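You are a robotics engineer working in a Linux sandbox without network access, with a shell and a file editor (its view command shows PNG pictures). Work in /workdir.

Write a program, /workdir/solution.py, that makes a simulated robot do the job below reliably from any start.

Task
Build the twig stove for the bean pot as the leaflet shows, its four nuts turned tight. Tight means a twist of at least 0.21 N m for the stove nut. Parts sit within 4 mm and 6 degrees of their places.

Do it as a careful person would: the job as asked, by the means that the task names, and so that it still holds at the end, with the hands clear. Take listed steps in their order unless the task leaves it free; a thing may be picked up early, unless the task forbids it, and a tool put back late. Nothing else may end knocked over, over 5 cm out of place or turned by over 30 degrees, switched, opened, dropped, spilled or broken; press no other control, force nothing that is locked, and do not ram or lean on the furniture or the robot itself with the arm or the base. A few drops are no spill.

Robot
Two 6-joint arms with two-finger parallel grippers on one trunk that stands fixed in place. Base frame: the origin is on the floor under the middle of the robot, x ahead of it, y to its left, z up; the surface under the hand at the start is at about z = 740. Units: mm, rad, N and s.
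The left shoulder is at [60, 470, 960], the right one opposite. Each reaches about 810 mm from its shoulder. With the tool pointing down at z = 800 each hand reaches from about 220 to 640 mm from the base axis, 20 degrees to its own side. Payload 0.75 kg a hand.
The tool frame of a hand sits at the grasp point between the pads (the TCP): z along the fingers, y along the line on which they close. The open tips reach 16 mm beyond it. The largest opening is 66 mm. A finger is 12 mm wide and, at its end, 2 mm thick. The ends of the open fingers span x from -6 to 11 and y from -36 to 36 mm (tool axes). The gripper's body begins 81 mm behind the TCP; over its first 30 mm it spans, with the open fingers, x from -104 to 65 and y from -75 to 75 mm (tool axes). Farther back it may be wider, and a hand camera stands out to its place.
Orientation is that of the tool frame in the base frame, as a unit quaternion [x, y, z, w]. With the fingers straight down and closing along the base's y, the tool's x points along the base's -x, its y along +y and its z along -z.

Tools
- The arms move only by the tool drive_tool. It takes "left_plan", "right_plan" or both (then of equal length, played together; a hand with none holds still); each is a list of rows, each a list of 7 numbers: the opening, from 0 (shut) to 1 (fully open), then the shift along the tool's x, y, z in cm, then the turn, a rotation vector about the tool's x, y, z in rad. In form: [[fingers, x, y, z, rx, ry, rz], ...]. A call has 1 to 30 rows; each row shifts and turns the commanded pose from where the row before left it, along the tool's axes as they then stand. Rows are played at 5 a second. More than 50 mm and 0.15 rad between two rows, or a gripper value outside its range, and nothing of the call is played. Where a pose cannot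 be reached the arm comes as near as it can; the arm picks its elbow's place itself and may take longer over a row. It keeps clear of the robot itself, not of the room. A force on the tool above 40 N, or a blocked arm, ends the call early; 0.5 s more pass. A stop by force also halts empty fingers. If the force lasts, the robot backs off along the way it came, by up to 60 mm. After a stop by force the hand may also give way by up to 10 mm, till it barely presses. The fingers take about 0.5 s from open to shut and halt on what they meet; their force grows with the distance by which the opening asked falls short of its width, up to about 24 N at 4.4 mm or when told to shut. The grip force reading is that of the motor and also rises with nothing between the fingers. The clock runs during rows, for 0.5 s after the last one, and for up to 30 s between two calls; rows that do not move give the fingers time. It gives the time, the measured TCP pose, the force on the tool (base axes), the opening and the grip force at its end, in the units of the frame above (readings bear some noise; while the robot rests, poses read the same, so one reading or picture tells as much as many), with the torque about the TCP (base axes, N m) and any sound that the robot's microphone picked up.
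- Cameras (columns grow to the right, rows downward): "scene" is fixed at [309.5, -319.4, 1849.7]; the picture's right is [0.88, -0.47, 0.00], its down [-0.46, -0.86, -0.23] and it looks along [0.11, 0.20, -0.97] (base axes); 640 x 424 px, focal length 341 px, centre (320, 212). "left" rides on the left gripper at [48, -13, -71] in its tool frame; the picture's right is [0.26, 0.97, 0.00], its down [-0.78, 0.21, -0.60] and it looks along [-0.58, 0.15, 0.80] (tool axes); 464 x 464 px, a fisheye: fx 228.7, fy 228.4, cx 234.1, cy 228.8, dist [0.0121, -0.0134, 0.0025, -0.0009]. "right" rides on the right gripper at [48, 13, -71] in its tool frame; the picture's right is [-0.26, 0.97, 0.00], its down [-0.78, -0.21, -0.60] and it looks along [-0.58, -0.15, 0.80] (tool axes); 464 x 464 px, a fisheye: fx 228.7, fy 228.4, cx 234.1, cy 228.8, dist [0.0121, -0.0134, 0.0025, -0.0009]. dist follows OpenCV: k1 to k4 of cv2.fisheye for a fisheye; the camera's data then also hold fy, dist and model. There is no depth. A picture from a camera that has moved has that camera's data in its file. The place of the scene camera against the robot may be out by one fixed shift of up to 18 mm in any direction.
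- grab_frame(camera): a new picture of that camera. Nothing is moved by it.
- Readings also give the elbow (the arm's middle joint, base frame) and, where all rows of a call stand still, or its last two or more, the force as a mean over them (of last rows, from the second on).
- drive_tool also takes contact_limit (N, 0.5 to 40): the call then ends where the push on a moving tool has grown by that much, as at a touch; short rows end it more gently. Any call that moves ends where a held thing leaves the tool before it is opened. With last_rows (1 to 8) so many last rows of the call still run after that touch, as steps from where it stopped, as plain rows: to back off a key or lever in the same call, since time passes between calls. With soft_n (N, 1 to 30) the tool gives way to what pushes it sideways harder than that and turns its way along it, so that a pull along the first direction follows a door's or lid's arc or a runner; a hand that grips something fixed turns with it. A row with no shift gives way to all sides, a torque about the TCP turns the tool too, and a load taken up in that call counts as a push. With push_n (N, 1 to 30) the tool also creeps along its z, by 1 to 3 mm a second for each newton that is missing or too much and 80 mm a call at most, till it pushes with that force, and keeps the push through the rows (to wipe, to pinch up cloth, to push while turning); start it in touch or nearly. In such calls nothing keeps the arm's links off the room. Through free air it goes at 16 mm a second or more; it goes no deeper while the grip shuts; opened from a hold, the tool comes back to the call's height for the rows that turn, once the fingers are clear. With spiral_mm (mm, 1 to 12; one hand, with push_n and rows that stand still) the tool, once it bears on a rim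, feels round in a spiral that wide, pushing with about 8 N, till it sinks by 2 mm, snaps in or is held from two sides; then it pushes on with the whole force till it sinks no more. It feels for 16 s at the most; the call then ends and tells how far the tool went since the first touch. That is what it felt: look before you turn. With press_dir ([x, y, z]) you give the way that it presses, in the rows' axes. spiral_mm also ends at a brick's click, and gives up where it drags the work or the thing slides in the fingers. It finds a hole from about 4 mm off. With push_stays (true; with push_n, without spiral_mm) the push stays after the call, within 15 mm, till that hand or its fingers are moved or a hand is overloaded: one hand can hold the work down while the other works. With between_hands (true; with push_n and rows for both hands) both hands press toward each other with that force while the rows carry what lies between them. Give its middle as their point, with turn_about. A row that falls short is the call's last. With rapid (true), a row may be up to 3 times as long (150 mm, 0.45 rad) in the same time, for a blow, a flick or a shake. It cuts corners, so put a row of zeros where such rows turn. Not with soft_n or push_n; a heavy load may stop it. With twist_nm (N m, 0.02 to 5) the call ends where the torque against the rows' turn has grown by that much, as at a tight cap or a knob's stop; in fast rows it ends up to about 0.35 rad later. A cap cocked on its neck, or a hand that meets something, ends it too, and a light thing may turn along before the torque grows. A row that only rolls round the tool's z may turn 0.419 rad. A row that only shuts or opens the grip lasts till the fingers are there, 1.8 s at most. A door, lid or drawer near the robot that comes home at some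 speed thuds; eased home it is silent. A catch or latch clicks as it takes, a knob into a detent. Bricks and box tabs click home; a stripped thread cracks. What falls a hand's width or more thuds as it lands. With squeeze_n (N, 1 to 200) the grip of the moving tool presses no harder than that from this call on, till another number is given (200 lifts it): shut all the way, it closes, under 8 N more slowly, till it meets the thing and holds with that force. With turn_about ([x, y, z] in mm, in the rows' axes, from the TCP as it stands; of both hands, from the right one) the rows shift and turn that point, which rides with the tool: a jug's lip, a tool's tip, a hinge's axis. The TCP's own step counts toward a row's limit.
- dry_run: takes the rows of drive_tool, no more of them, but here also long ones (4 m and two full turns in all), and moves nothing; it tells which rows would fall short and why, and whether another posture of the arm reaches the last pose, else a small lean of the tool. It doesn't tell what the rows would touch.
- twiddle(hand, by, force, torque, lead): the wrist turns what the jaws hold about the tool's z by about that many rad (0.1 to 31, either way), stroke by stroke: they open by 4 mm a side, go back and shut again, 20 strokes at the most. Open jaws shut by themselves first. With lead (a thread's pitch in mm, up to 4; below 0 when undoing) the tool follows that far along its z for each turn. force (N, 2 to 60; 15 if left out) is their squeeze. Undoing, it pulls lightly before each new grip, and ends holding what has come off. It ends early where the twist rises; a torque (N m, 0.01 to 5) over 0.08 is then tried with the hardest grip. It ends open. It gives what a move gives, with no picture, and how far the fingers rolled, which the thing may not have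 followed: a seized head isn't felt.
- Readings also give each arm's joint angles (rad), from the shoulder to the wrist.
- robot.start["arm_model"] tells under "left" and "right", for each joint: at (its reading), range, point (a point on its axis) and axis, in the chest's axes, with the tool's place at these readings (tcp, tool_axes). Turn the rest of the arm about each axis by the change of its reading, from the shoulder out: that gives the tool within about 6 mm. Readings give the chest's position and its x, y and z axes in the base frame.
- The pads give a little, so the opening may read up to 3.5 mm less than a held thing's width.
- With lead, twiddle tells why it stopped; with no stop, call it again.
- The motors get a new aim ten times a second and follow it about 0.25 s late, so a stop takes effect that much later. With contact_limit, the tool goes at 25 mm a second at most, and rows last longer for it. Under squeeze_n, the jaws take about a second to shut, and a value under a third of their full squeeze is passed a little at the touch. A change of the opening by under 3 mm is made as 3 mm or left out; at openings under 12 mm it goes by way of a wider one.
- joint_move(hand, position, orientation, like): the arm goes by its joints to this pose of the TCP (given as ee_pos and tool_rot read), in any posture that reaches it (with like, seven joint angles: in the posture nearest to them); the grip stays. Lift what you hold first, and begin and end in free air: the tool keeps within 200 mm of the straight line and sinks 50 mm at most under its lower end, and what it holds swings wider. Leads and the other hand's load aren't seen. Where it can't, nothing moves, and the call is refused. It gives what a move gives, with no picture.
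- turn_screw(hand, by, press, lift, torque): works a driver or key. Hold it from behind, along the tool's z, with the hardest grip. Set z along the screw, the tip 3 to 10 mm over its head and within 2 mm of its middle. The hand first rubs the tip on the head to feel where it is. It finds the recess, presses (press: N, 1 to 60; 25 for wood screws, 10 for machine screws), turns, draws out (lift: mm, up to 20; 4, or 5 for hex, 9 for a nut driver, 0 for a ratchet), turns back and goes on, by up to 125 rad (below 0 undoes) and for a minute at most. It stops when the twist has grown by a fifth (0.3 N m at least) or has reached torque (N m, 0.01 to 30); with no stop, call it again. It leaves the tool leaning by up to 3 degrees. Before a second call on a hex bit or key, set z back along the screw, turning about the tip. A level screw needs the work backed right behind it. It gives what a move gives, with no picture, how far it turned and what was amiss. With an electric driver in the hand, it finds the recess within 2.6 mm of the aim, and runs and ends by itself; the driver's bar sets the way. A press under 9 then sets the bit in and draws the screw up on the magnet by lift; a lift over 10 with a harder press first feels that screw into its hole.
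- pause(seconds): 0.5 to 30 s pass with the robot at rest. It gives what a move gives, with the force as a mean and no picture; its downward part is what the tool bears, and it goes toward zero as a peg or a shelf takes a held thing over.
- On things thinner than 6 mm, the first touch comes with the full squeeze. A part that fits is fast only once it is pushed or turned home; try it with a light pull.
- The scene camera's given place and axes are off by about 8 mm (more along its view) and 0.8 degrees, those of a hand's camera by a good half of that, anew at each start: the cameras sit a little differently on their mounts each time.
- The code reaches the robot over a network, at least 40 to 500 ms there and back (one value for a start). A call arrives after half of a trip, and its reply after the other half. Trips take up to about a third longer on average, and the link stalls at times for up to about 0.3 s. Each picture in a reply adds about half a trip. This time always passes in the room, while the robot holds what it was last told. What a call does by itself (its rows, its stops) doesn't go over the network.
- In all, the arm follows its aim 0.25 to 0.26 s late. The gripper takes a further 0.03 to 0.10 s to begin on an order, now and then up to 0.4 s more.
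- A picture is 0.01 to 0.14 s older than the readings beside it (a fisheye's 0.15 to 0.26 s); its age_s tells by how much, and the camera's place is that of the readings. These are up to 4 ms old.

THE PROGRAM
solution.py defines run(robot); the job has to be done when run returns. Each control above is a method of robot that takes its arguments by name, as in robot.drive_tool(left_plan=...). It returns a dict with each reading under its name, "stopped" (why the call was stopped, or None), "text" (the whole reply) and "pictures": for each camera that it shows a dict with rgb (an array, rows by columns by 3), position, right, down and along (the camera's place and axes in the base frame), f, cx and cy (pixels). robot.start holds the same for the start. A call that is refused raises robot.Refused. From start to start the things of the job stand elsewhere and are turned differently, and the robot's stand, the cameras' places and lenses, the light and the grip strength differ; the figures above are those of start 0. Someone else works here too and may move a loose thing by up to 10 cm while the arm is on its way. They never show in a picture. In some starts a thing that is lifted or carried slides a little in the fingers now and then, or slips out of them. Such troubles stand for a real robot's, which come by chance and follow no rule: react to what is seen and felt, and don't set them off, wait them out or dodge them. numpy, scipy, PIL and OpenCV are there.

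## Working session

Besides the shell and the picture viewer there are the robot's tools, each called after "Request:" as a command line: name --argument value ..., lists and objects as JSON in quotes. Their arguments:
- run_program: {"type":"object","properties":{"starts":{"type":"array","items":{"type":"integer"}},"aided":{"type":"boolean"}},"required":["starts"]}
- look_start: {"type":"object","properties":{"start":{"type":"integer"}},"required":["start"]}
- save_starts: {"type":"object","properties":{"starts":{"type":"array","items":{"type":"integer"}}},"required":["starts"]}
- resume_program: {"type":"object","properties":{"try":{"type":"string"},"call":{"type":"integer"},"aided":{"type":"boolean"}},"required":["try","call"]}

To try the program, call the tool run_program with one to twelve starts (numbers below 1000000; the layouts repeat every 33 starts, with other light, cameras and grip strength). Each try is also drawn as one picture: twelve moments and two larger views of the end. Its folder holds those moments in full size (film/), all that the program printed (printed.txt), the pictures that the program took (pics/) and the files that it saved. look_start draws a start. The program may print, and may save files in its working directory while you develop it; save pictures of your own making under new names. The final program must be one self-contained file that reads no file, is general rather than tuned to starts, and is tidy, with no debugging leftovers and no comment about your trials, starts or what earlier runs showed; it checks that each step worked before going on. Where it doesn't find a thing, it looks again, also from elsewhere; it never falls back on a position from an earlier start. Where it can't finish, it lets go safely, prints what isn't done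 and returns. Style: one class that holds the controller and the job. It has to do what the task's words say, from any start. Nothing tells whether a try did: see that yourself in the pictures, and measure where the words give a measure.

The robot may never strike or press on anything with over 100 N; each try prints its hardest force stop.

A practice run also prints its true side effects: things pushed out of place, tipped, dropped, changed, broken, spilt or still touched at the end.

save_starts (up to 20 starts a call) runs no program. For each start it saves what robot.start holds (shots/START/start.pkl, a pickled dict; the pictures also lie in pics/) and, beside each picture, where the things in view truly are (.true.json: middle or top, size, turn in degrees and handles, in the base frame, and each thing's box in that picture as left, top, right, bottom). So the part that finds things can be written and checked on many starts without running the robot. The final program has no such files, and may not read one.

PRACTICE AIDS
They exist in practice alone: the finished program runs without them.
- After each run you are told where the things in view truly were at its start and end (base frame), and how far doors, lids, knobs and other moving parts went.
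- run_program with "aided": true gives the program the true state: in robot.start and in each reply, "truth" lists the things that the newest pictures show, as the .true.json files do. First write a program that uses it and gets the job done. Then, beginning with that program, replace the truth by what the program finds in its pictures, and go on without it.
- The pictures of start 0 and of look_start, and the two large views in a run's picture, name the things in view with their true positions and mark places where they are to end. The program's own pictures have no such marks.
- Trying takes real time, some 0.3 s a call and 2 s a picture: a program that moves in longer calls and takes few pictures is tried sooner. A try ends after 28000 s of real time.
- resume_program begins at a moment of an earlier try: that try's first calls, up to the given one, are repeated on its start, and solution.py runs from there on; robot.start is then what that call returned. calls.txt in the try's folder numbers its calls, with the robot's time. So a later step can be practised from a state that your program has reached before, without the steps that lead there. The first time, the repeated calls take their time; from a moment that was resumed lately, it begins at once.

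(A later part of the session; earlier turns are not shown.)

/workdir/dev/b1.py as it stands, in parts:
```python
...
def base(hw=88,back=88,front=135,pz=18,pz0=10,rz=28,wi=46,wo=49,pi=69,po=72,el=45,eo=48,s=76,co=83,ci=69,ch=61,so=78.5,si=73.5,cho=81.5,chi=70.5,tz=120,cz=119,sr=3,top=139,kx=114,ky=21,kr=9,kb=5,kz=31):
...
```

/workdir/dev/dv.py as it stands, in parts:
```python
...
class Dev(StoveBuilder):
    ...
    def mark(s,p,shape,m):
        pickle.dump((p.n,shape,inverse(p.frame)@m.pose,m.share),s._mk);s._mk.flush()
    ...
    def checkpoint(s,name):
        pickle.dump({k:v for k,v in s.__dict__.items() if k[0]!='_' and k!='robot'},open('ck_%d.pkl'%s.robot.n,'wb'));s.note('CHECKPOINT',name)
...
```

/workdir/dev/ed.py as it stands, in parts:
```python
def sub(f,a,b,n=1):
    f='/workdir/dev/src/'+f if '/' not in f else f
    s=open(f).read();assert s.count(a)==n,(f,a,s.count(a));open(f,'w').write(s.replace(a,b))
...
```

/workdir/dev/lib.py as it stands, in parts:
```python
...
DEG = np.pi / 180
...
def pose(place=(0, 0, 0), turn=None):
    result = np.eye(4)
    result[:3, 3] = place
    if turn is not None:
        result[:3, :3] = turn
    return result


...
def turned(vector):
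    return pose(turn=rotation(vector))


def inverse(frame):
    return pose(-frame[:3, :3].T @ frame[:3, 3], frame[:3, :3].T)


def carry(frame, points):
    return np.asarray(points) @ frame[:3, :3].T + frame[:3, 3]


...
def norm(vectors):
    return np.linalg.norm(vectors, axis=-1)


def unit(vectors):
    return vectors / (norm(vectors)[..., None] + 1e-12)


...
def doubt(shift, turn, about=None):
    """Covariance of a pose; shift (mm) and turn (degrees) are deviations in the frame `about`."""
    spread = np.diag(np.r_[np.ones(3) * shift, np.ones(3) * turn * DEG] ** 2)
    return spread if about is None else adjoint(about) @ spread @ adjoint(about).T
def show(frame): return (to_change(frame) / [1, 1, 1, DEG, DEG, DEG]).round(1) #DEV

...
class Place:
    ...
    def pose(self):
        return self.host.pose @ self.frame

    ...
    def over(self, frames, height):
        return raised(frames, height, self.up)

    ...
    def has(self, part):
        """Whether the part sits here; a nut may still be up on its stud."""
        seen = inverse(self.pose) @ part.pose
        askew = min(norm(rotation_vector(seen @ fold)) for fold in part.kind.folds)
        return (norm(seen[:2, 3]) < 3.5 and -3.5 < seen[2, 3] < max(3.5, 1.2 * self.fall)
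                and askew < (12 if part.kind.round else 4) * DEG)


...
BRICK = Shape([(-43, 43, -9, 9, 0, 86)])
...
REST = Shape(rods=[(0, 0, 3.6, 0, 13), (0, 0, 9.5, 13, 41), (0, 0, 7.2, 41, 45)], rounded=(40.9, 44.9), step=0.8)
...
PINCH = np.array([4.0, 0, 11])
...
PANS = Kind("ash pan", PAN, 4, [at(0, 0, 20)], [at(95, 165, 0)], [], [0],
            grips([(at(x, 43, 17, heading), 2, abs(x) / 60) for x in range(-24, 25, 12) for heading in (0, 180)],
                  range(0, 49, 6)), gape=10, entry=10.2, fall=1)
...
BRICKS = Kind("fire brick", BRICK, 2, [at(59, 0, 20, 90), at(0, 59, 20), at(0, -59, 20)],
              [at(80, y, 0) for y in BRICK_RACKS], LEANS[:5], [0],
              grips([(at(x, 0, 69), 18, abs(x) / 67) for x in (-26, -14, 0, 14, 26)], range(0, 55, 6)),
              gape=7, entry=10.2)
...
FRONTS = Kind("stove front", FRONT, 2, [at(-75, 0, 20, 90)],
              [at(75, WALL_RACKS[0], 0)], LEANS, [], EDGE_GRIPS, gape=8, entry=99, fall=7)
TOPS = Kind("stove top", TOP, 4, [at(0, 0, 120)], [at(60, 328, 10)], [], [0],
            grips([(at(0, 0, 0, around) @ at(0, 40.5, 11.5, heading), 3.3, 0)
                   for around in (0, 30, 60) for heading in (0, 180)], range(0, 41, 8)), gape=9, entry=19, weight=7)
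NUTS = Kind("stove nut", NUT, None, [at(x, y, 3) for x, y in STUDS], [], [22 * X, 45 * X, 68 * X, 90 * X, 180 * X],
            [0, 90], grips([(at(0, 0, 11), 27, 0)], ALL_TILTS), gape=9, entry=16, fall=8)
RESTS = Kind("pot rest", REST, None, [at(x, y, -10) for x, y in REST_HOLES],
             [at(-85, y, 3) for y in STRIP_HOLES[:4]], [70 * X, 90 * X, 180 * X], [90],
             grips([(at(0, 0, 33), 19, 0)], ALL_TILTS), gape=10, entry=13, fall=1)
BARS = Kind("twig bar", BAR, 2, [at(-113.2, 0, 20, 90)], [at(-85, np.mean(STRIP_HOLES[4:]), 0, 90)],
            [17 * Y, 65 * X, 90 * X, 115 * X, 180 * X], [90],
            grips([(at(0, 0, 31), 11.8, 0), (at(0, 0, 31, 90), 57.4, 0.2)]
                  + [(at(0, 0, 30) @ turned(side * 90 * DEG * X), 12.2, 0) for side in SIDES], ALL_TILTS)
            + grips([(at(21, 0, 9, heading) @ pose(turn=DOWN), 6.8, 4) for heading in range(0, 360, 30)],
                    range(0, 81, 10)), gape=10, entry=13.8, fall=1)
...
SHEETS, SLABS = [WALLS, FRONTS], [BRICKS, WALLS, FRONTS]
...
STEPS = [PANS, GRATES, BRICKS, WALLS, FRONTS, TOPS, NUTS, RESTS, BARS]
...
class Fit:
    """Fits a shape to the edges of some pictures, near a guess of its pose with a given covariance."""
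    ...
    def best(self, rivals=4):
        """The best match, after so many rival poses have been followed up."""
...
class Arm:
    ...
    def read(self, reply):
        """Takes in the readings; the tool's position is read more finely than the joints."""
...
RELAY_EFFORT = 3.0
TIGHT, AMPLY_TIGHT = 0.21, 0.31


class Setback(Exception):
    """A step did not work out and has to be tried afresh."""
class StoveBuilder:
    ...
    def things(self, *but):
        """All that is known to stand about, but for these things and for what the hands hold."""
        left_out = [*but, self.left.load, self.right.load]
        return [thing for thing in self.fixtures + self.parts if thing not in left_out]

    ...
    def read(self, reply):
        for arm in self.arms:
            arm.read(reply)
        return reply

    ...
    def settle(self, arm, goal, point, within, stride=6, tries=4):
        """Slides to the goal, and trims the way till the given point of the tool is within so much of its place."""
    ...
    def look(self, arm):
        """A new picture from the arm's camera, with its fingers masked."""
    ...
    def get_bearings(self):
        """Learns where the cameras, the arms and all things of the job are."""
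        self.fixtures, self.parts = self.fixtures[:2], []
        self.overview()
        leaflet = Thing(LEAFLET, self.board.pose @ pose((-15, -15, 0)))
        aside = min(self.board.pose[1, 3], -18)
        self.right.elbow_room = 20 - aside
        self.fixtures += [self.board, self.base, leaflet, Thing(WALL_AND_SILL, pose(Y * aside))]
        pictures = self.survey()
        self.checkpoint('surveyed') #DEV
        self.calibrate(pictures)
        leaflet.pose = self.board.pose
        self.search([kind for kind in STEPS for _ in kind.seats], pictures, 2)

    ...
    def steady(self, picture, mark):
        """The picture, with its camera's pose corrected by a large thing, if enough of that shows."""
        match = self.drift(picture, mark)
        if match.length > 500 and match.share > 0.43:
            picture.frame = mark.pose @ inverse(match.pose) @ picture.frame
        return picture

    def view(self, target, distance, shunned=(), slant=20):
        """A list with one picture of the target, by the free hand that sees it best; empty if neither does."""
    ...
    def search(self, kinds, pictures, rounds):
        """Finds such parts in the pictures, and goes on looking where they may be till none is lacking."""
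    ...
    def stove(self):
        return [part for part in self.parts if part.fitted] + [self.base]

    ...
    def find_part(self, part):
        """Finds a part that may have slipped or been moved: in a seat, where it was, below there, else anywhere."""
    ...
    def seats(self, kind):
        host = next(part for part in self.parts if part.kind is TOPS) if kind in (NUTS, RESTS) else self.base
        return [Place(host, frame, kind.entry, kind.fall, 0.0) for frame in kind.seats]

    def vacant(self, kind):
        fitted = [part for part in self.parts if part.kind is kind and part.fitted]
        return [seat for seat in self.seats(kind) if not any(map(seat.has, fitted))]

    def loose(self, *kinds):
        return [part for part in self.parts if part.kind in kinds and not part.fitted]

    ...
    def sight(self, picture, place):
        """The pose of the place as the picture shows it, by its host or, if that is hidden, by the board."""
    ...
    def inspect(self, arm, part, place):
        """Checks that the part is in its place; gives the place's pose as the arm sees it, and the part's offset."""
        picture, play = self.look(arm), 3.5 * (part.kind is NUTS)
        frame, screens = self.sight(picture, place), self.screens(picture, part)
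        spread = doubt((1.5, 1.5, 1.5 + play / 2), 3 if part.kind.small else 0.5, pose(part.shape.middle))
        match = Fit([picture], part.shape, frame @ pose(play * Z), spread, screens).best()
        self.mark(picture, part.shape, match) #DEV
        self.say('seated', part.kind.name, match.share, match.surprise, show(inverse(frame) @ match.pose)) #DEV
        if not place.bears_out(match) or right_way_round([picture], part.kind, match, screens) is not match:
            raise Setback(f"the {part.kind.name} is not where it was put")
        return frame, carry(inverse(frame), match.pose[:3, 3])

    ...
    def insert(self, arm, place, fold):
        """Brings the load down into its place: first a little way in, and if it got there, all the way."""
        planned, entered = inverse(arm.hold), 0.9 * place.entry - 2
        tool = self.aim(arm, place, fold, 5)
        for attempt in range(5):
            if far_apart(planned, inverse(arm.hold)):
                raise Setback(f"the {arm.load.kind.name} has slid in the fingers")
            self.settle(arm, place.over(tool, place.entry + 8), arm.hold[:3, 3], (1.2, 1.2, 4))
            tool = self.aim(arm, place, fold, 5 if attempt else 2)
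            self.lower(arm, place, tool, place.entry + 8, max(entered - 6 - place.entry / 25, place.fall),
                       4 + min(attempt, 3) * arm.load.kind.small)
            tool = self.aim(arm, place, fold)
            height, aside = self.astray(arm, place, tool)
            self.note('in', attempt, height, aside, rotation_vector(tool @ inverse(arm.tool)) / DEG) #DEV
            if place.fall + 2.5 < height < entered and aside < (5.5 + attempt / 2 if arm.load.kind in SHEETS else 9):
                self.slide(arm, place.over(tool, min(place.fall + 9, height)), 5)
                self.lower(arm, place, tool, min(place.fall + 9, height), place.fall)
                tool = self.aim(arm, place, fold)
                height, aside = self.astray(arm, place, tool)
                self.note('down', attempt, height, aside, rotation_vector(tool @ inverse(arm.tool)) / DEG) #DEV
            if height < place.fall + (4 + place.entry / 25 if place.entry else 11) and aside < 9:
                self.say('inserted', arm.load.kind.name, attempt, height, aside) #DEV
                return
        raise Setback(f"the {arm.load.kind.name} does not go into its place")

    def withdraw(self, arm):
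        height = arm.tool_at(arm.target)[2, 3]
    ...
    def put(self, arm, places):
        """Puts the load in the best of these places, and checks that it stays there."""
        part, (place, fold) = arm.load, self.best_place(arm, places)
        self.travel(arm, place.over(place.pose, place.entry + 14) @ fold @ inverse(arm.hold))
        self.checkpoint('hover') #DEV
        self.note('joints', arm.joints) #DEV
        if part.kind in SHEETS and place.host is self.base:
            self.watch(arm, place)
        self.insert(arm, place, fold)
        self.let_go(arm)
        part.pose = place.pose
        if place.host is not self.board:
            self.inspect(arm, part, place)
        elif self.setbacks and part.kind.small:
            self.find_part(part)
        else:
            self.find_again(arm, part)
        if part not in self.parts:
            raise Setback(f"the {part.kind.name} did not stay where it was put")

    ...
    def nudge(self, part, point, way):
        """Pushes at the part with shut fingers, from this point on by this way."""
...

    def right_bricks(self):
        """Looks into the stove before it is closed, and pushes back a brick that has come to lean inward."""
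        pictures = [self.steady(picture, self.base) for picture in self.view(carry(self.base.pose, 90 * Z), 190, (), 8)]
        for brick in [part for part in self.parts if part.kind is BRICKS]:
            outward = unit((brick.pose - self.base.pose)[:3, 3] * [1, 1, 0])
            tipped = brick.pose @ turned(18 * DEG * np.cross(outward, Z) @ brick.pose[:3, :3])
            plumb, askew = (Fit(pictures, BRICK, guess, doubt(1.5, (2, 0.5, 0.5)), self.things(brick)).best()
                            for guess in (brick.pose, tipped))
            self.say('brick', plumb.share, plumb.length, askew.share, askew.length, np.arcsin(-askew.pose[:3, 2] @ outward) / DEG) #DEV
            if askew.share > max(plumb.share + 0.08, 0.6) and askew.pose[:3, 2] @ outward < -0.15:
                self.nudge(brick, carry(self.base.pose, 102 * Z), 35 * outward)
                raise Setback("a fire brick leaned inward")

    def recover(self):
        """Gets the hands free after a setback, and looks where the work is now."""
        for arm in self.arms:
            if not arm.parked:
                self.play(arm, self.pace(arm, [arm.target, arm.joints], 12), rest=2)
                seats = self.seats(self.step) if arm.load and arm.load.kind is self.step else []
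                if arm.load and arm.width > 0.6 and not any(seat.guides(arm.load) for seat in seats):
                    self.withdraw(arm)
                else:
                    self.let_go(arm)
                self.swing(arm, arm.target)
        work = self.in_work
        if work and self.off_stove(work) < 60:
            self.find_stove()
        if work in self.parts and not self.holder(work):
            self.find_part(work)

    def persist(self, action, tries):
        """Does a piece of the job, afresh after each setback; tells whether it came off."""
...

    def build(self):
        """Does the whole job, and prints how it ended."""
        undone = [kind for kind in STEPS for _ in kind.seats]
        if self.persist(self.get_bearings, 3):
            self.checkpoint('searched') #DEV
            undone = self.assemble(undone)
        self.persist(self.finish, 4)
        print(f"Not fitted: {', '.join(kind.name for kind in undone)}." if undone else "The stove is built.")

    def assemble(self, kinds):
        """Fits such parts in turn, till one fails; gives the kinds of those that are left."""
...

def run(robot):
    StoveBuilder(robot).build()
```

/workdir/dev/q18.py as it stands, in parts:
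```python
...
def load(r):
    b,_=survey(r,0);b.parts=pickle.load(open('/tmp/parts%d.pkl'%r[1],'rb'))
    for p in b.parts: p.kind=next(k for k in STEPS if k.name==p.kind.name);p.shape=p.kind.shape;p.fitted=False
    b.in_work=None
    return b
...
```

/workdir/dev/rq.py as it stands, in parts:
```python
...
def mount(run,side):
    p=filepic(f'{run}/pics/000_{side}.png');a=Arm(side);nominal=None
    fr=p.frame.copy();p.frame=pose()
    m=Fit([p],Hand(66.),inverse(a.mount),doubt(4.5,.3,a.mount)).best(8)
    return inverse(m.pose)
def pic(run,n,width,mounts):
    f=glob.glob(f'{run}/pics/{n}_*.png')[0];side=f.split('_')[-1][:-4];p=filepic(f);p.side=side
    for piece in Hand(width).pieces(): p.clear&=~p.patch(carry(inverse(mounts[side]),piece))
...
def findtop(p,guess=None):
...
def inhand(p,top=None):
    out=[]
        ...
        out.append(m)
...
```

View /workdir/view/a.png

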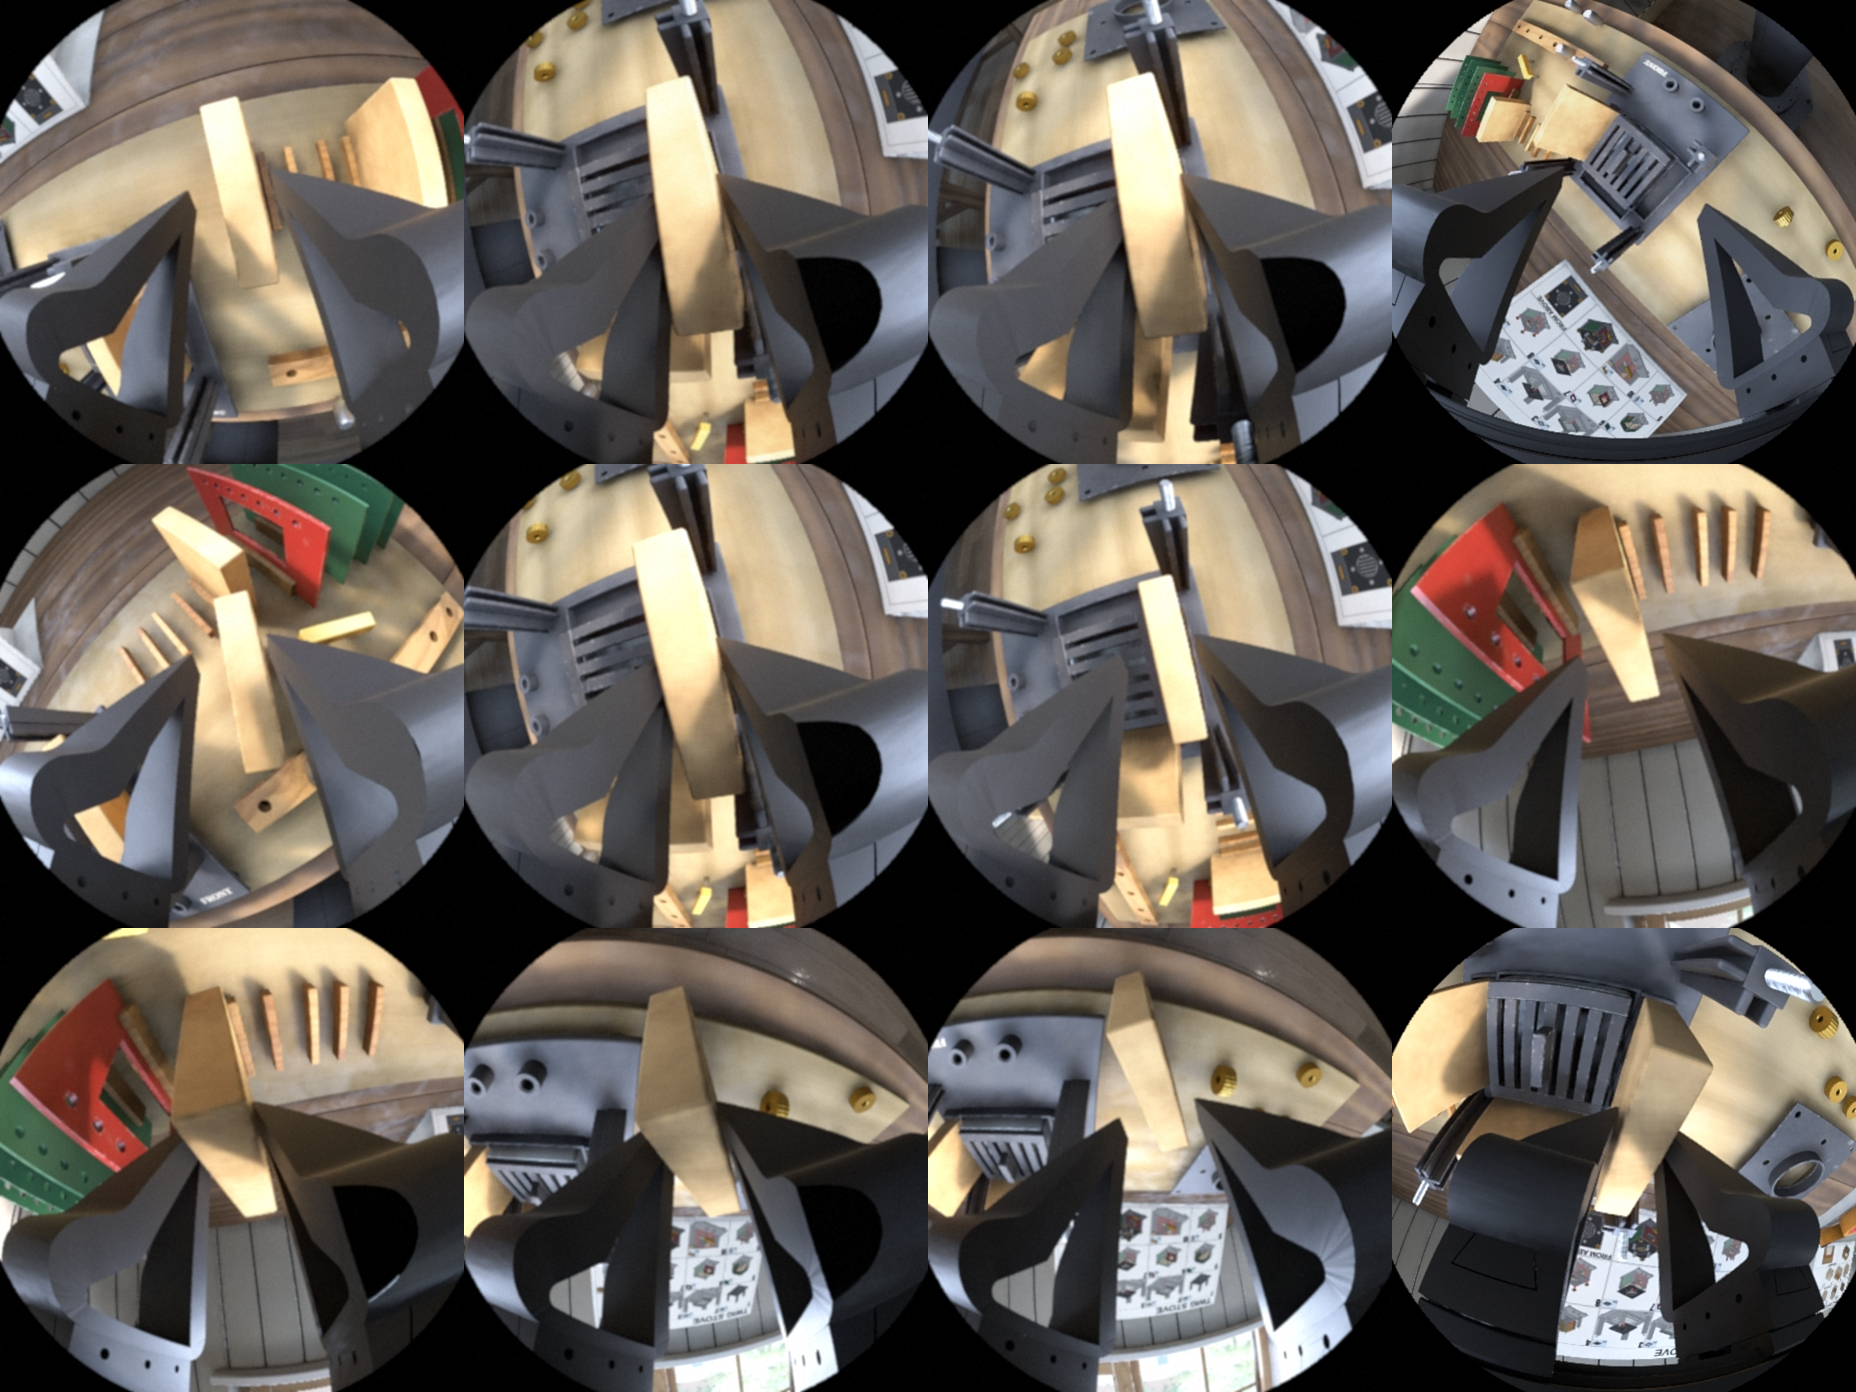

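```bash
cd /workdir/dev; nproc; cat > rq2.py <<'E'
from rq import *
from multiprocessing import Pool
def one(run):
    out=[];mounts={s:mount(run,s) for s in ('left','right')}
    fs=sorted(glob.glob(run+'/pics/*.json'),key=lambda f:int(f.split('/')[-1].split('_')[0]))
    fs=[f for f in fs if 'scene' not in f];fs=fs[len(fs)//2:]
    def tool(f):
        d=json.load(open(f));R=np.array([d['right'],d['down'],d['along']]).T
        return pose(d['position'],R)@inverse(mounts[f.split('_')[-1][:-5]])
    num=lambda f:int(f.split('/')[-1].split('_')[0])
    for a,b in zip(fs,fs[1:]):
        if a.split('_')[-1]!=b.split('_')[-1] or num(b)-num(a)>4: continue
        ta,tb=tool(a),tool(b);d=(tb-ta)[:3,3];z=carry(ta,PINCH)[2]
        if not(28<d[2]<50 and norm(d[:2])<25 and 872<z<912): continue
        p=pic(run,num(b),29,mounts);top=findtop(p)
        q=pic(run,num(a),18,mounts)
        s=min(RESTS.seats,key=lambda s:norm(carry(top.pose@s,33*Z)-carry(q.tool,PINCH)))
        if norm(carry(top.pose@s,33*Z)-carry(q.tool,PINCH))>12 or top.share<.45: continue
        m=Fit([p],REST,top.pose@s,doubt((4,4,.5),.5),[]).best(6)
        t2=findtop(q,top.pose);h=inhand(q)[0];rel=inverse(t2.pose@s)@h.pose
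        out.append(f"{run[-3:]} {num(b)} seat {s[:2,3]} held {rel[:3,3].round(1)} tilt {(rel[:2,2]/DEG).round(1)} {h.share:.2f} after {(inverse(top.pose@s)@m.pose)[:2,3].round(1)} {m.share:.2f} {int(m.length)} top {top.share:.2f}")
    return out
if __name__=='__main__':
    runs=sorted(glob.glob('/workdir/runs/068_*')+glob.glob('/workdir/runs/073_*'))
    with Pool(4) as P:
        for o in P.map(one,runs): print('\n'.join(o))
E
time OMP_NUM_THREADS=1 python rq2.py; grep -h "^.*brick [01]\.[0-9]* [0-9.]* [01]\." ../runs/06[0-6]*/printed.txt | head -40
```

```text
2

201 787 seat [  0. -61.] held [-1.1  0.3  1.1] tilt [-0.3  0.3] 0.63 after [-0.4  0.5] 0.57 176 top 0.62
201 813 seat [61.  0.] held [0.6 0.9 1.5] tilt [0.2 0.1] 0.82 after [0.  0.1] 0.83 130 top 0.61
201 840 seat [ 0. 61.] held [ 0.7  1.  -0.4] tilt [-0.2 -0. ] 0.64 after [0.3 0.2] 0.68 198 top 0.67
201 886 seat [-61.   0.] held [27.9  9.7 10.1] tilt [-35.2 -11.9] 0.59 after [-0.6 -1.1] 0.84 172 top 0.64
202 841 seat [61.  0.] held [1.  0.7 3.5] tilt [-0.1  0.6] 0.92 after [ 0.8 -0.4] 0.86 156 top 0.67
202 887 seat [ 0. 61.] held [-0.7 -0.5  2.9] tilt [1.2 1.4] 0.77 after [-0.6  0.1] 0.76 162 top 0.50
202 910 seat [  0. -61.] held [-0.6  0.2  2.8] tilt [0.7 0.8] 0.73 after [-0.2  0. ] 0.75 158 top 0.67
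202 935 seat [-61.   0.] held [-7.2  0.2 -0.8] tilt [4.8 1.2] 0.57 after [-0.4 -0.4] 0.54 168 top 0.63
203 831 seat [  0. -61.] held [-1.1 -0.7  1.7] tilt [ 1.  -0.4] 0.70 after [ 0.1 -0.4] 0.68 166 top 0.61
203 858 seat [-61.   0.] held [-0.7  0.2 -1. ] tilt [-0.6 -0.6] 0.60 after [-0.7 -0.4] 0.63 158 top 0.64
203 887 seat [ 0. 61.] held [0.4 0.5 4.2] tilt [-0.7 -1. ] 0.65 after [ 0.9 -0. ] 0.79 176 top 0.55
203 918 seat [61.  0.] held [-0.2 -0.1  0.3] tilt [-0.3 -0.1] 0.80 after [-0.1 -0.5] 0.77 138 top 0.57
204 814 seat [61.  0.] held [-0.8  0.1  3. ] tilt [0.4 0.1] 0.74 after [-5.9 -0.5] 0.77 154 top 0.65
204 844 seat [-61.   0.] held [-1.4 -0.   0.8] tilt [ 0.5 -0.4] 0.73 after [-0.4 -0.6] 0.68 162 top 0.73
204 871 seat [ 0. 61.] held [ -3.2 -15.8   0.2] tilt [ 3.  18.2] 0.73 after [-0.8  0.1] 0.80 144 top 0.65
204 902 seat [  0. -61.] held [-0.5 -0.5  1.2] tilt [ 0.2 -0.3] 0.74 after [-0.2 -0.3] 0.75 172 top 0.57
205 881 seat [  0. -61.] held [ -4.5 -20.9   2.1] tilt [ 5.6 25.2] 0.78 after [0.3 0.2] 0.85 140 top 0.75
205 909 seat [-61.   0.] held [-0.2 -0.2 -0.9] tilt [-0.2 -0.1] 0.88 after [ 0.  -0.7] 0.87 138 top 0.75
205 936 seat [61.  0.] held [3.1 1.  0.2] tilt [-0.6  0.3] 0.59 after [0.7 0.4] 0.74 200 top 0.65
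206 863 seat [  0. -61.] held [0.3 0.2 0.2] tilt [-0.2 -0.1] 0.81 after [0.2 0.2] 0.73 166 top 0.70
206 888 seat [-61.   0.] held [-0.8 -0.5  0.8] tilt [-0.8  0.3] 0.75 after [-0.7 -0.9] 0.85 142 top 0.66
206 916 seat [ 0. 61.] held [ 0.4 -0.   0.5] tilt [0.5 0.4] 0.56 after [0.6 0.9] 0.69 214 top 0.63
206 940 seat [61.  0.] held [ 1.6 -0.7  2.1] tilt [-1.2  0.2] 0.62 after [ 0.1 -0.6] 0.74 206 top 0.57
207 1568 seat [  0. -61.] held [-0.1 -0.9  0.3] tilt [0.1 1.2] 0.79 after [-0.1 -0.5] 0.73 160 top 0.65
207 1617 seat [61.  0.] held [3.8 1.1 0.1] tilt [-1.7 -0. ] 0.66 after [0.9 0.8] 0.76 210 top 0.56
207 1640 seat [ 0. 61.] held [-0.7 -0.   3.3] tilt [-0.3 -1.2] 0.48 after [-0.3  0.2] 0.77 216 top 0.52
208 841 seat [-61.   0.] held [0.4 0.3 0.2] tilt [0.1 0.3] 0.81 after [0.1 0.3] 0.74 176 top 0.63
208 865 seat [  0. -61.] held [ 0.1 -0.3  2.1] tilt [-0.5 -0. ] 0.70 after [-0.3 -0.2] 0.66 176 top 0.65
208 889 seat [61.  0.] held [0.1 0.1 2.8] tilt [-0.2 -0.6] 0.77 after [-0.7 -0.7] 0.60 172 top 0.66
208 913 seat [ 0. 61.] held [-0.3 -0.6  0.9] tilt [-0.7  0.6] 0.80 after [-0.  -0.2] 0.80 174 top 0.59
209 870 seat [  0. -61.] held [-0.2 -0.4  2.2] tilt [ 0.9 -0.6] 0.56 after [0.1 0.4] 0.60 164 top 0.53
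209 897 seat [ 0. 61.] held [-0.  -0.6  0.4] tilt [0.9 0.6] 0.80 after [0.2 0.2] 0.76 170 top 0.53
209 921 seat [-61.   0.] held [-0.2 -0.1  3. ] tilt [-0.   0.1] 0.78 after [-0.3 -0.5] 0.79 136 top 0.59
209 975 seat [61.  0.] held [-2.  -0.2 -3. ] tilt [ 2.4 -3.9] 0.90 after [-0.3 -0.7] 0.75 120 top 0.54
210 807 seat [-61.   0.] held [-0.8 -1.4  2.9] tilt [ 0.1 -1. ] 0.77 after [-0.6  0.5] 0.82 190 top 0.58
210 859 seat [ 0. 61.] held [-0.8 -0.4  0.2] tilt [0.8 0.4] 0.61 after [-0.2 -0. ] 0.83 180 top 0.65
210 884 seat [  0. -61.] held [0.4 0.5 1. ] tilt [ 0.3 -0.3] 0.82 after [0.1 0.2] 0.70 162 top 0.73
210 910 seat [61.  0.] held [-6.4 -0.6  0.7] tilt [7.1 0.7] 0.86 after [-0.7 -0.2] 0.80 110 top 0.65
211 913 seat [-61.   0.] held [-0.7 -0.3  0.2] tilt [ 0.3 -0.1] 0.75 after [-0.6 -0.7] 0.81 154 top 0.71
211 937 seat [  0. -61.] held [-0.9  0.7  0.6] tilt [ 0.7 -0.5] 0.74 after [-0.3 -0.8] 0.61 158 top 0.62
211 965 seat [ 0. 61.] held [-1.   0.   2.5] tilt [1.  0.1] 0.83 after [-0.2  0.5] 0.87 128 top 0.66
211 992 seat [61.  0.] held [ 0.2 -0.5  1.4] tilt [0.6 0.1] 0.82 after [ 0.4 -0.9] 0.80 120 top 0.59
212 843 seat [61.  0.] held [3.1 0.3 0.2] tilt [-1.2  0.2] 0.68 after [0.5 0.3] 0.79 194 top 0.70
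212 869 seat [  0. -61.] held [-0.4 -0.4 -0.1] tilt [ 0.2 -0.2] 0.84 after [-0.  -0.3] 0.85 164 top 0.72
212 894 seat [-61.   0.] held [0.1 0.1 1. ] tilt [0.1 0.2] 0.85 after [0.1 0. ] 0.80 140 top 0.70
212 924 seat [ 0. 61.] held [0.1 0.4 1.6] tilt [-0.8 -1.1] 0.72 after [ 0.2 -0.1] 0.80 192 top 0.56
213 778 seat [  0. -61.] held [-0.8 -0.5 -1. ] tilt [ 0.5 -0.1] 0.57 after [-0.4 -0.7] 0.57 166 top 0.74
213 803 seat [-61.   0.] held [0.3 0.6 4.4] tilt [0.2 0.1] 0.78 after [-0.3  0.5] 0.80 140 top 0.68
213 831 seat [ 0. 61.] held [-0.3  0.4  0.4] tilt [ 0.2 -0.2] 0.66 after [-0.4  0.4] 0.68 144 top 0.68
213 858 seat [61.  0.] held [1.  0.2 2.9] tilt [0.2 0.8] 0.67 after [-0.  -0.1] 0.70 200 top 0.62
214 842 seat [  0. -61.] held [-0.6 -0.5  2. ] tilt [0.1 0.2] 0.76 after [-1.  -0.6] 0.66 156 top 0.66
214 867 seat [-61.   0.] held [0.1 0.3 2.4] tilt [ 0.6 -0.5] 0.73 after [-0.3 -0.1] 0.68 160 top 0.67
214 896 seat [ 0. 61.] held [-1.4 -3.8 -1. ] tilt [0.6 4.5] 0.88 after [-0.4 -0.2] 0.89 124 top 0.52
215 995 seat [  0. -61.] held [ -2.  -18.8   4.8] tilt [ 1.6 23.3] 0.57 after [-0.7 -0.8] 0.54 140 top 0.60
215 1021 seat [-61.   0.] held [-0.4 -0.1  3. ] tilt [-0.4  0.1] 0.82 after [-5.8 -0.6] 0.55 144 top 0.56
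215 1046 seat [61.  0.] held [ 2.1 -0.4  0.9] tilt [-1.4  0.5] 0.64 after [ 0.  -0.5] 0.70 198 top 0.59
215 1099 seat [ 0. 61.] held [ 0.   6.9 -0.4] tilt [-0.2 -8. ] 0.80 after [-0.5  0.4] 0.68 128 top 0.50
216 819 seat [-61.   0.] held [ 0.1 -0.2 -0.2] tilt [-0.6 -0.6] 0.80 after [ 0.2 -0.5] 0.69 160 top 0.76
216 843 seat [  0. -61.] held [-0.4  0.4  1.9] tilt [0.  0.2] 0.89 after [-0.6 -0.1] 0.81 156 top 0.72
216 869 seat [61.  0.] held [-0.7 -0.4  0.7] tilt [0.5 0.3] 0.80 after [-0.5 -0.8] 0.84 168 top 0.70
216 892 seat [ 0. 61.] held [-1.2 -2.5  0.7] tilt [-2.4  1.6] 0.74 after [-0.7 -1.8] 0.74 148 top 0.55
217 848 seat [-61.   0.] held [ 0.6 -0.8  0.9] tilt [ 0.1 -0.5] 0.84 after [ 0.1 -0.9] 0.77 156 top 0.58
217 872 seat [  0. -61.] held [-0.5 -0.3  1.7] tilt [0.2 0.2] 0.82 after [-0.5 -0.4] 0.71 158 top 0.67
217 897 seat [61.  0.] held [ 0.1 -1.3  1.7] tilt [-0.1 -0.2] 0.67 after [-0.1 -1. ] 0.72 142 top 0.62
217 923 seat [ 0. 61.] held [ 0.5 -0.3  2.4] tilt [-0.1  0.2] 0.82 after [ 0.5 -0.1] 0.95 122 top 0.55
218 1615 seat [  0. -61.] held [ -4.6 -20.    3.8] tilt [ 5.7 25.8] 0.70 after [0.3 0.7] 0.61 156 top 0.51
219 858 seat [  0. -61.] held [-0.5 -0.2  1.8] tilt [-0.1  0.5] 0.80 after [-0.6 -0.5] 0.70 154 top 0.61
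219 885 seat [-61.   0.] held [0.5 1.1 3.3] tilt [-0.6 -0.1] 0.70 after [6.1 2.6] 0.15 148 top 0.59
219 950 seat [-61.   0.] held [ 0.2 -0.1  2.1] tilt [-0.1  1.1] 0.81 after [0.3 0.3] 0.78 166 top 0.49
219 1001 seat [ 0. 61.] held [0.5 0.4 0.8] tilt [-0. -0.] 0.76 after [2.  0.3] 0.76 172 top 0.55
real	1m5.532s
user	2m5.290s
sys	0m1.179s
```

```bash
cd /workdir/dev; cp -r src old/src_074pre; python - <<'E'
from ed import sub
sub('i_handle.py','''        picture, play = self.look(arm), 3.5 * (part.kind is NUTS)
        frame, screens = self.sight(picture, place), self.screens(picture, part)
        spread = doubt((1.5, 1.5, 1.5 + play / 2), 3 if part.kind.small else 0.5, pose(part.shape.middle))
        match = Fit([picture], part.shape, frame @ pose(play * Z), spread, screens).best()
''','''        picture, play = self.look(arm), 3.5 * (part.kind is NUTS)
        frame, screens = self.sight(picture, place), self.screens(picture, part)
        spread = doubt((1.5, 1.5, 1.5 + play / 2), 3 if part.kind.small else 0.5, pose(part.shape.middle))
        spread = doubt((3.5, 3.5, 0.5), 0.5) if part.kind is RESTS else spread
        match = Fit([picture], part.shape, frame @ pose(play * Z), spread, screens).best(6)
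''') if False else None
sub('i_handle.py','''        match = Fit([picture], part.shape, frame @ pose(play * Z), spread, screens).best()
        self.mark(''','''        match = Fit([picture], part.shape, frame @ pose(play * Z), ON_PLATE if part.kind is RESTS else spread,
                    screens).best()
        self.mark(''')
sub('i_handle.py','''                self.say('inserted', arm.load.kind.name, attempt, height, aside) #DEV
                return
''','''                self.say('inserted', arm.load.kind.name, attempt, height, aside) #DEV
                if arm.load.kind is RESTS and place.entry and height > place.fall - 0.5:
                    self.settle(arm, place.over(tool, place.fall - 1.5), arm.hold[:3, 3], (9, 9, 1), tries=3)
                return
''')
sub('i_handle.py','''        """Brings the load down into its place: first a little way in, and if it got there, all the way."""
''','''        """Brings the load down into its place: first a little way in, and if it got there, all the way.

        A pot rest is set right down on its shoulder, as it may bounce aside if it drops the last bit.
        """
''')
sub('i_handle.py','''        if place.host is not self.board:
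            self.inspect(arm, part, place)
''','''        if place.host is not self.board:
            _, offset = self.inspect(arm, part, place)
            part.pose = place.pose @ pose(offset * (part.kind is RESTS))
''')
sub('g_robot.py','''TIGHT, AMPLY_TIGHT = 0.21, 0.31
''','''TIGHT, AMPLY_TIGHT = 0.21, 0.31
ON_PLATE = doubt((3.5, 3.5, 0.5), 0.5)
''')
sub('h_plan.py','''    def vacant(self, kind):
        fitted = [part for part in self.parts if part.kind is kind and part.fitted]
        return [seat for seat in self.seats(kind) if not any(map(seat.has, fitted))]
''','''    def fitted(self, kind):
        return [part for part in self.parts if part.kind is kind and part.fitted]

    def vacant(self, kind):
        return [seat for seat in self.seats(kind) if not any(map(seat.has, self.fitted(kind)))]

    def lacking(self):
        """The kinds of the parts that are still to be fitted, in their order."""
        return [kind for kind in STEPS for _ in kind.seats[len(self.fitted(kind)):]]
''')
s=open('src/j_job.py').read()
a=s.index('    def right_bricks(self):');b=s.index('    def recover(self):')
s=s[:a]+'''    def recheck(self, part):
        """Looks at a fitted part from two sides; it counts as loose again unless it is in its seat."""
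        part.fitted = False
        self.find_part(part)
        part.fitted = any(seat.has(part) for seat in self.seats(part.kind))

    def check_bricks(self):
        """Looks into the stove. A brick that leans inward is pushed back; one that leans outward counts as loose."""
        pictures = [self.steady(picture, self.base) for picture in self.view(carry(self.base.pose, 90 * Z), 190, (), 8)]
        for brick in self.fitted(BRICKS):
            outward = unit((brick.pose - self.base.pose)[:3, 3] * [1, 1, 0])
            axis, spread = np.cross(Z, outward) @ brick.pose[:3, :3], doubt(1.5, (2, 0.5, 0.5))
            plumb, *tipped = (Fit(pictures, BRICK, brick.pose @ turned(angle * DEG * axis), spread,
                                  self.things(brick)).best() for angle in (0, -18, 17, 25))
            askew = max(tipped, key=support)
            lean = (askew.pose[:3, 2] @ outward) * (askew.share > max(plumb.share + 0.08, 0.6))
            self.say('brick', plumb.share, plumb.length, askew.share, askew.length, np.arcsin(askew.pose[:3, 2] @ outward) / DEG) #DEV
            if lean < -0.15:
                self.nudge(brick, carry(self.base.pose, 102 * Z), 35 * outward)
                raise Setback("a fire brick leaned inward")
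            if lean > 0.15 and self.step is not FRONTS:
                brick.pose, brick.fitted = askew.pose, False
            elif plumb.share < 0.4:
                self.recheck(brick)

    def check_rests(self):
        """Looks down on the top; a pot rest that has left its hole counts as loose."""
        top, = self.fitted(TOPS)
        pictures = [self.steady(picture, top) for picture in self.view(top.middle, 200, (), 8)]
        for rest in self.fitted(RESTS):
            match = Fit(pictures, REST, rest.pose, ON_PLATE, self.things(rest)).best()
            self.say('rest', match.share, match.length, show(inverse(rest.pose) @ match.pose)) #DEV
            if match.share < 0.45:
                self.recheck(rest)
            elif norm((match.pose - rest.pose)[:3, 3]) > 3.8:
                rest.pose, rest.fitted = match.pose, False

    def review(self):
        """Checks those fitted parts that the present step may have left amiss."""
        if self.step in SLABS:
            self.check_bricks()
        if self.step is BARS:
            for bar in self.fitted(BARS):
                self.recheck(bar)
        if self.step in (RESTS, BARS) and RESTS not in self.lacking():
            self.check_rests()

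'''+s[b:]
a=s.index('    def build(self):');b=s.index('\n\ndef run(robot)')
s=s[:a]+'''    def assemble(self):
        """Fits the parts in turn, till one fails. A few that come out of place meanwhile are fitted anew."""
        reviewed = len(self.lacking()) + 5
        for count in itertools.count():
            if not self.lacking():
                return
            self.step = self.lacking()[0]
            if self.step in (PANS, BRICKS) and not self.fitted(BRICKS) and count < 3:
                if not self.persist(self.arrange, 8):
                    self.persist(self.recover, 2)
                    self.persist(self.finish, 3)
                self.checkpoint('drawn') #DEV
            if not self.persist(self.fit_next, 14):
                return
            if count >= reviewed or not self.persist(self.review, 5):
                print(f"Not checked a second time: the {self.step.name}.")

    def build(self):
        """Does the whole job, and prints how it ended."""
        if self.persist(self.get_bearings, 3):
            self.checkpoint('searched') #DEV
            self.assemble()
        self.persist(self.finish, 4)
        undone = ", ".join(kind.name for kind in self.lacking())
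        print(f"Not fitted: {undone}." if undone else "The stove is built.")
'''+s[b:]
open('src/j_job.py','w').write(s)
sub('g_robot.py','self.search([kind for kind in STEPS for _ in kind.seats], pictures, 2)','self.search(self.lacking(), pictures, 2)')
E
sh build.sh; sed -n 260,333p src/d_vision.py; grep -n "def support" -A6 src/*.py; grep -n "def doubt" -A10 src/a_head.py; ls ../runs/066_start*/ | head -40; ls -d ../runs/06[0-9]* | tr '\n' ' '; grep -rn "assemble\|right_bricks" *.py | grep -v "^lib.py" | head
```

```text
            return sum(trace.nearness(tried) for trace in traces) / total - 0.002 * (draws ** 2).sum(1)

        draws = random.normal(size=(int(np.clip(12 * np.prod(1 + sizes / 2), 200, 2500)), 6))
        draws[0] = 0
        values = scores(draws)
        for keep, tries, stride in ((24, 16, 3.0), (14, 20, 2.0), (8, 24, 1.2), (count, 30, 0.7)):
            leaders = []
            for index in np.argsort(-values)[:200]:
                if len(leaders) < keep and (norm((draws[leaders] - draws[index]) * sizes) > 2.5).all():
                    leaders.append(index)
            steps = random.normal(size=(len(leaders), tries, 6)) * np.minimum(0.6 * stride / sizes, 0.6)
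            steps[:, 0] = 0
            trials = draws[leaders, None] + steps
            values = scores(trials.reshape(-1, 6)).reshape(-1, tries)
            draws, values = trials[np.arange(len(leaders)), values.argmax(1)], values.max(1)
        return list(frames(draws[values > 0.8 * values.max() - 0.01]))

    def _settle(self, traces, frame, widths):
        """Draws the outline onto the nearest edges, heeding ever nearer ones."""
        edges = [trace.edges(frame, round(2 * widths[0] + 1)) for trace in traces]
        motion, places, worth = (np.vstack(column) for column in zip(*edges))
        before, change = to_change(inverse(self.guess) @ frame), np.zeros(6)
        trust = min(1.0, 150 / len(places)) / 0.6 ** 2
        for width in widths:
            misses = places - (motion @ change)[:, None]
            likely = worth * np.exp(-0.5 * (misses / width) ** 2)
            weights = likely / (likely.sum(1, keepdims=True) + 0.15) * trust
            information = motion.T @ (weights.sum(1)[:, None] * motion)
            pull = motion.T @ (weights * misses).sum(1) - self.firmness @ (before + change)
            change = change + np.linalg.solve(information + self.firmness, pull)
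        share = (worth * np.exp(-0.5 * ((places - (motion @ change)[:, None]) / 0.9) ** 2)).max(1).mean()
        length, total = sum(trace.length for trace in traces), before + change
        match = Match(frame @ from_change(change), share, length, information, total @ self.firmness @ total)
        if self.shape is REST and abs(match.pose[2, 2]) < 0.5:
            match.share += 0.12 * np.median([trace.picture.gleam(match.pose) for trace in traces])
        if self.shape is BAR:
            match.demerit = 0.4 * min(trace.picture.pallor(match.pose) for trace in traces)
        return match

    def best(self, rivals=4):
        """The best match, after so many rival poses have been followed up."""
        few, traces = self._traces(self.guess, 220), self._traces(self.guess, 450)
        if not few or not traces:
            return Match(self.guess)
        starts = self._search(few, rivals) + [self.guess]
        best = max((self._settle(traces, start, (2, 2, 1.5, 1.5, 1, 1, 1)) for start in starts), key=merit)
        traces = self._traces(best.pose, 900)
        if not traces:
            return Match(self.guess)
        for widths in ((1.5, 1.5, 1.2, 1, 1), (1, 0.8, 0.7, 0.7), (0.7, 0.7, 0.7)):
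            best = self._settle(traces, best.pose, widths)
        return best


def merit(match):
    return match.merit


def support(match):
    """How much more of the pictures' edges the match explains than chance would."""
    return (match.share - 0.33) * match.length


def scan(pictures, shape, stances, places, others=(), most=60):
    """Tries each stance of the shape at all of some neighbouring places; gives scores and poses, best first."""
    found = []
    for stance in stances:
        frames = poses(places + stance[:3, 3], stance[:3, :3])
        traces = [Trace(picture, shape, pose(places.mean(0)) @ stance, others, most) for picture in pictures]
        scores = sum(trace.nearness(frames) for trace in traces) / (sum(map(len, traces)) + 10)
        found.append((scores.max(), frames[scores.argmax()]))
    return sorted(found, key=lambda pair: -pair[0])


src/d_vision.py:318:def support(match):
src/d_vision.py-319-    """How much more of the pictures' edges the match explains than chance would."""
src/d_vision.py-320-    return (match.share - 0.33) * match.length
src/d_vision.py-321-
src/d_vision.py-322-
src/d_vision.py-323-def scan(pictures, shape, stances, places, others=(), most=60):
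src/d_vision.py-324-    """Tries each stance of the shape at all of some neighbouring places; gives scores and poses, best first."""
119:def doubt(shift, turn, about=None):
120-    """Covariance of a pose; shift (mm) and turn (degrees) are deviations in the frame `about`."""
121-    spread = np.diag(np.r_[np.ones(3) * shift, np.ones(3) * turn * DEG] ** 2)
122-    return spread if about is None else adjoint(about) @ spread @ adjoint(about).T
123-def show(frame): return (to_change(frame) / [1, 1, 1, DEG, DEG, DEG]).round(1) #DEV
124-
../runs/066_start132/:
calls.txt
ck_129.pkl
ck_141.pkl
ck_157.pkl
ck_168.pkl
ck_181.pkl
ck_193.pkl
ck_207.pkl
ck_219.pkl
ck_231.pkl
ck_244.pkl
ck_258.pkl
ck_270.pkl
ck_298.pkl
ck_311.pkl
ck_344.pkl
ck_358.pkl
ck_388.pkl
ck_400.pkl
ck_428.pkl
ck_443.pkl
ck_461.pkl
ck_473.pkl
ck_486.pkl
ck_519.pkl
ck_53.pkl
ck_530.pkl
ck_543.pkl
ck_577.pkl
ck_589.pkl
ck_602.pkl
ck_63.pkl
ck_651.pkl
ck_663.pkl
ck_676.pkl
ck_756.pkl
ck_767.pkl
ck_780.pkl
ck_791.pkl
../runs/060_start107 ../runs/060_start120 ../runs/061_start36 ../runs/061_start41 ../runs/061_start45 ../runs/061_start52 ../runs/062_start111 ../runs/063_start102 ../runs/063_start115 ../runs/063_start123 ../runs/063_start124 ../runs/063_start126 ../runs/063_start127 ../runs/063_start129 ../runs/063_start74 ../runs/064_start115 ../runs/065_start124 ../runs/066_start132 ../runs/066_start137 ../runs/066_start149 ../runs/066_start151 ../runs/066_start152 ../runs/066_start155 ../runs/066_start158 ../runs/066_start161 ../runs/066_start163 ../runs/066_start164 ../runs/067_start151 ../runs/068_start200 ../runs/068_start201 ../runs/068_start202 ../runs/068_start203 ../runs/068_start204 ../runs/068_start205 ../runs/068_start206 ../runs/068_start207 ../runs/068_start208 ../runs/068_start209 ../runs/069_start200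 dv.py:52:        print([k.name for k in s.assemble(todo)]);s.persist(s.finish,4)
stub_drop.py:24:        print([k.name for k in b.assemble([BRICKS]*3+[WALLS]*3+[FRONTS])])
```

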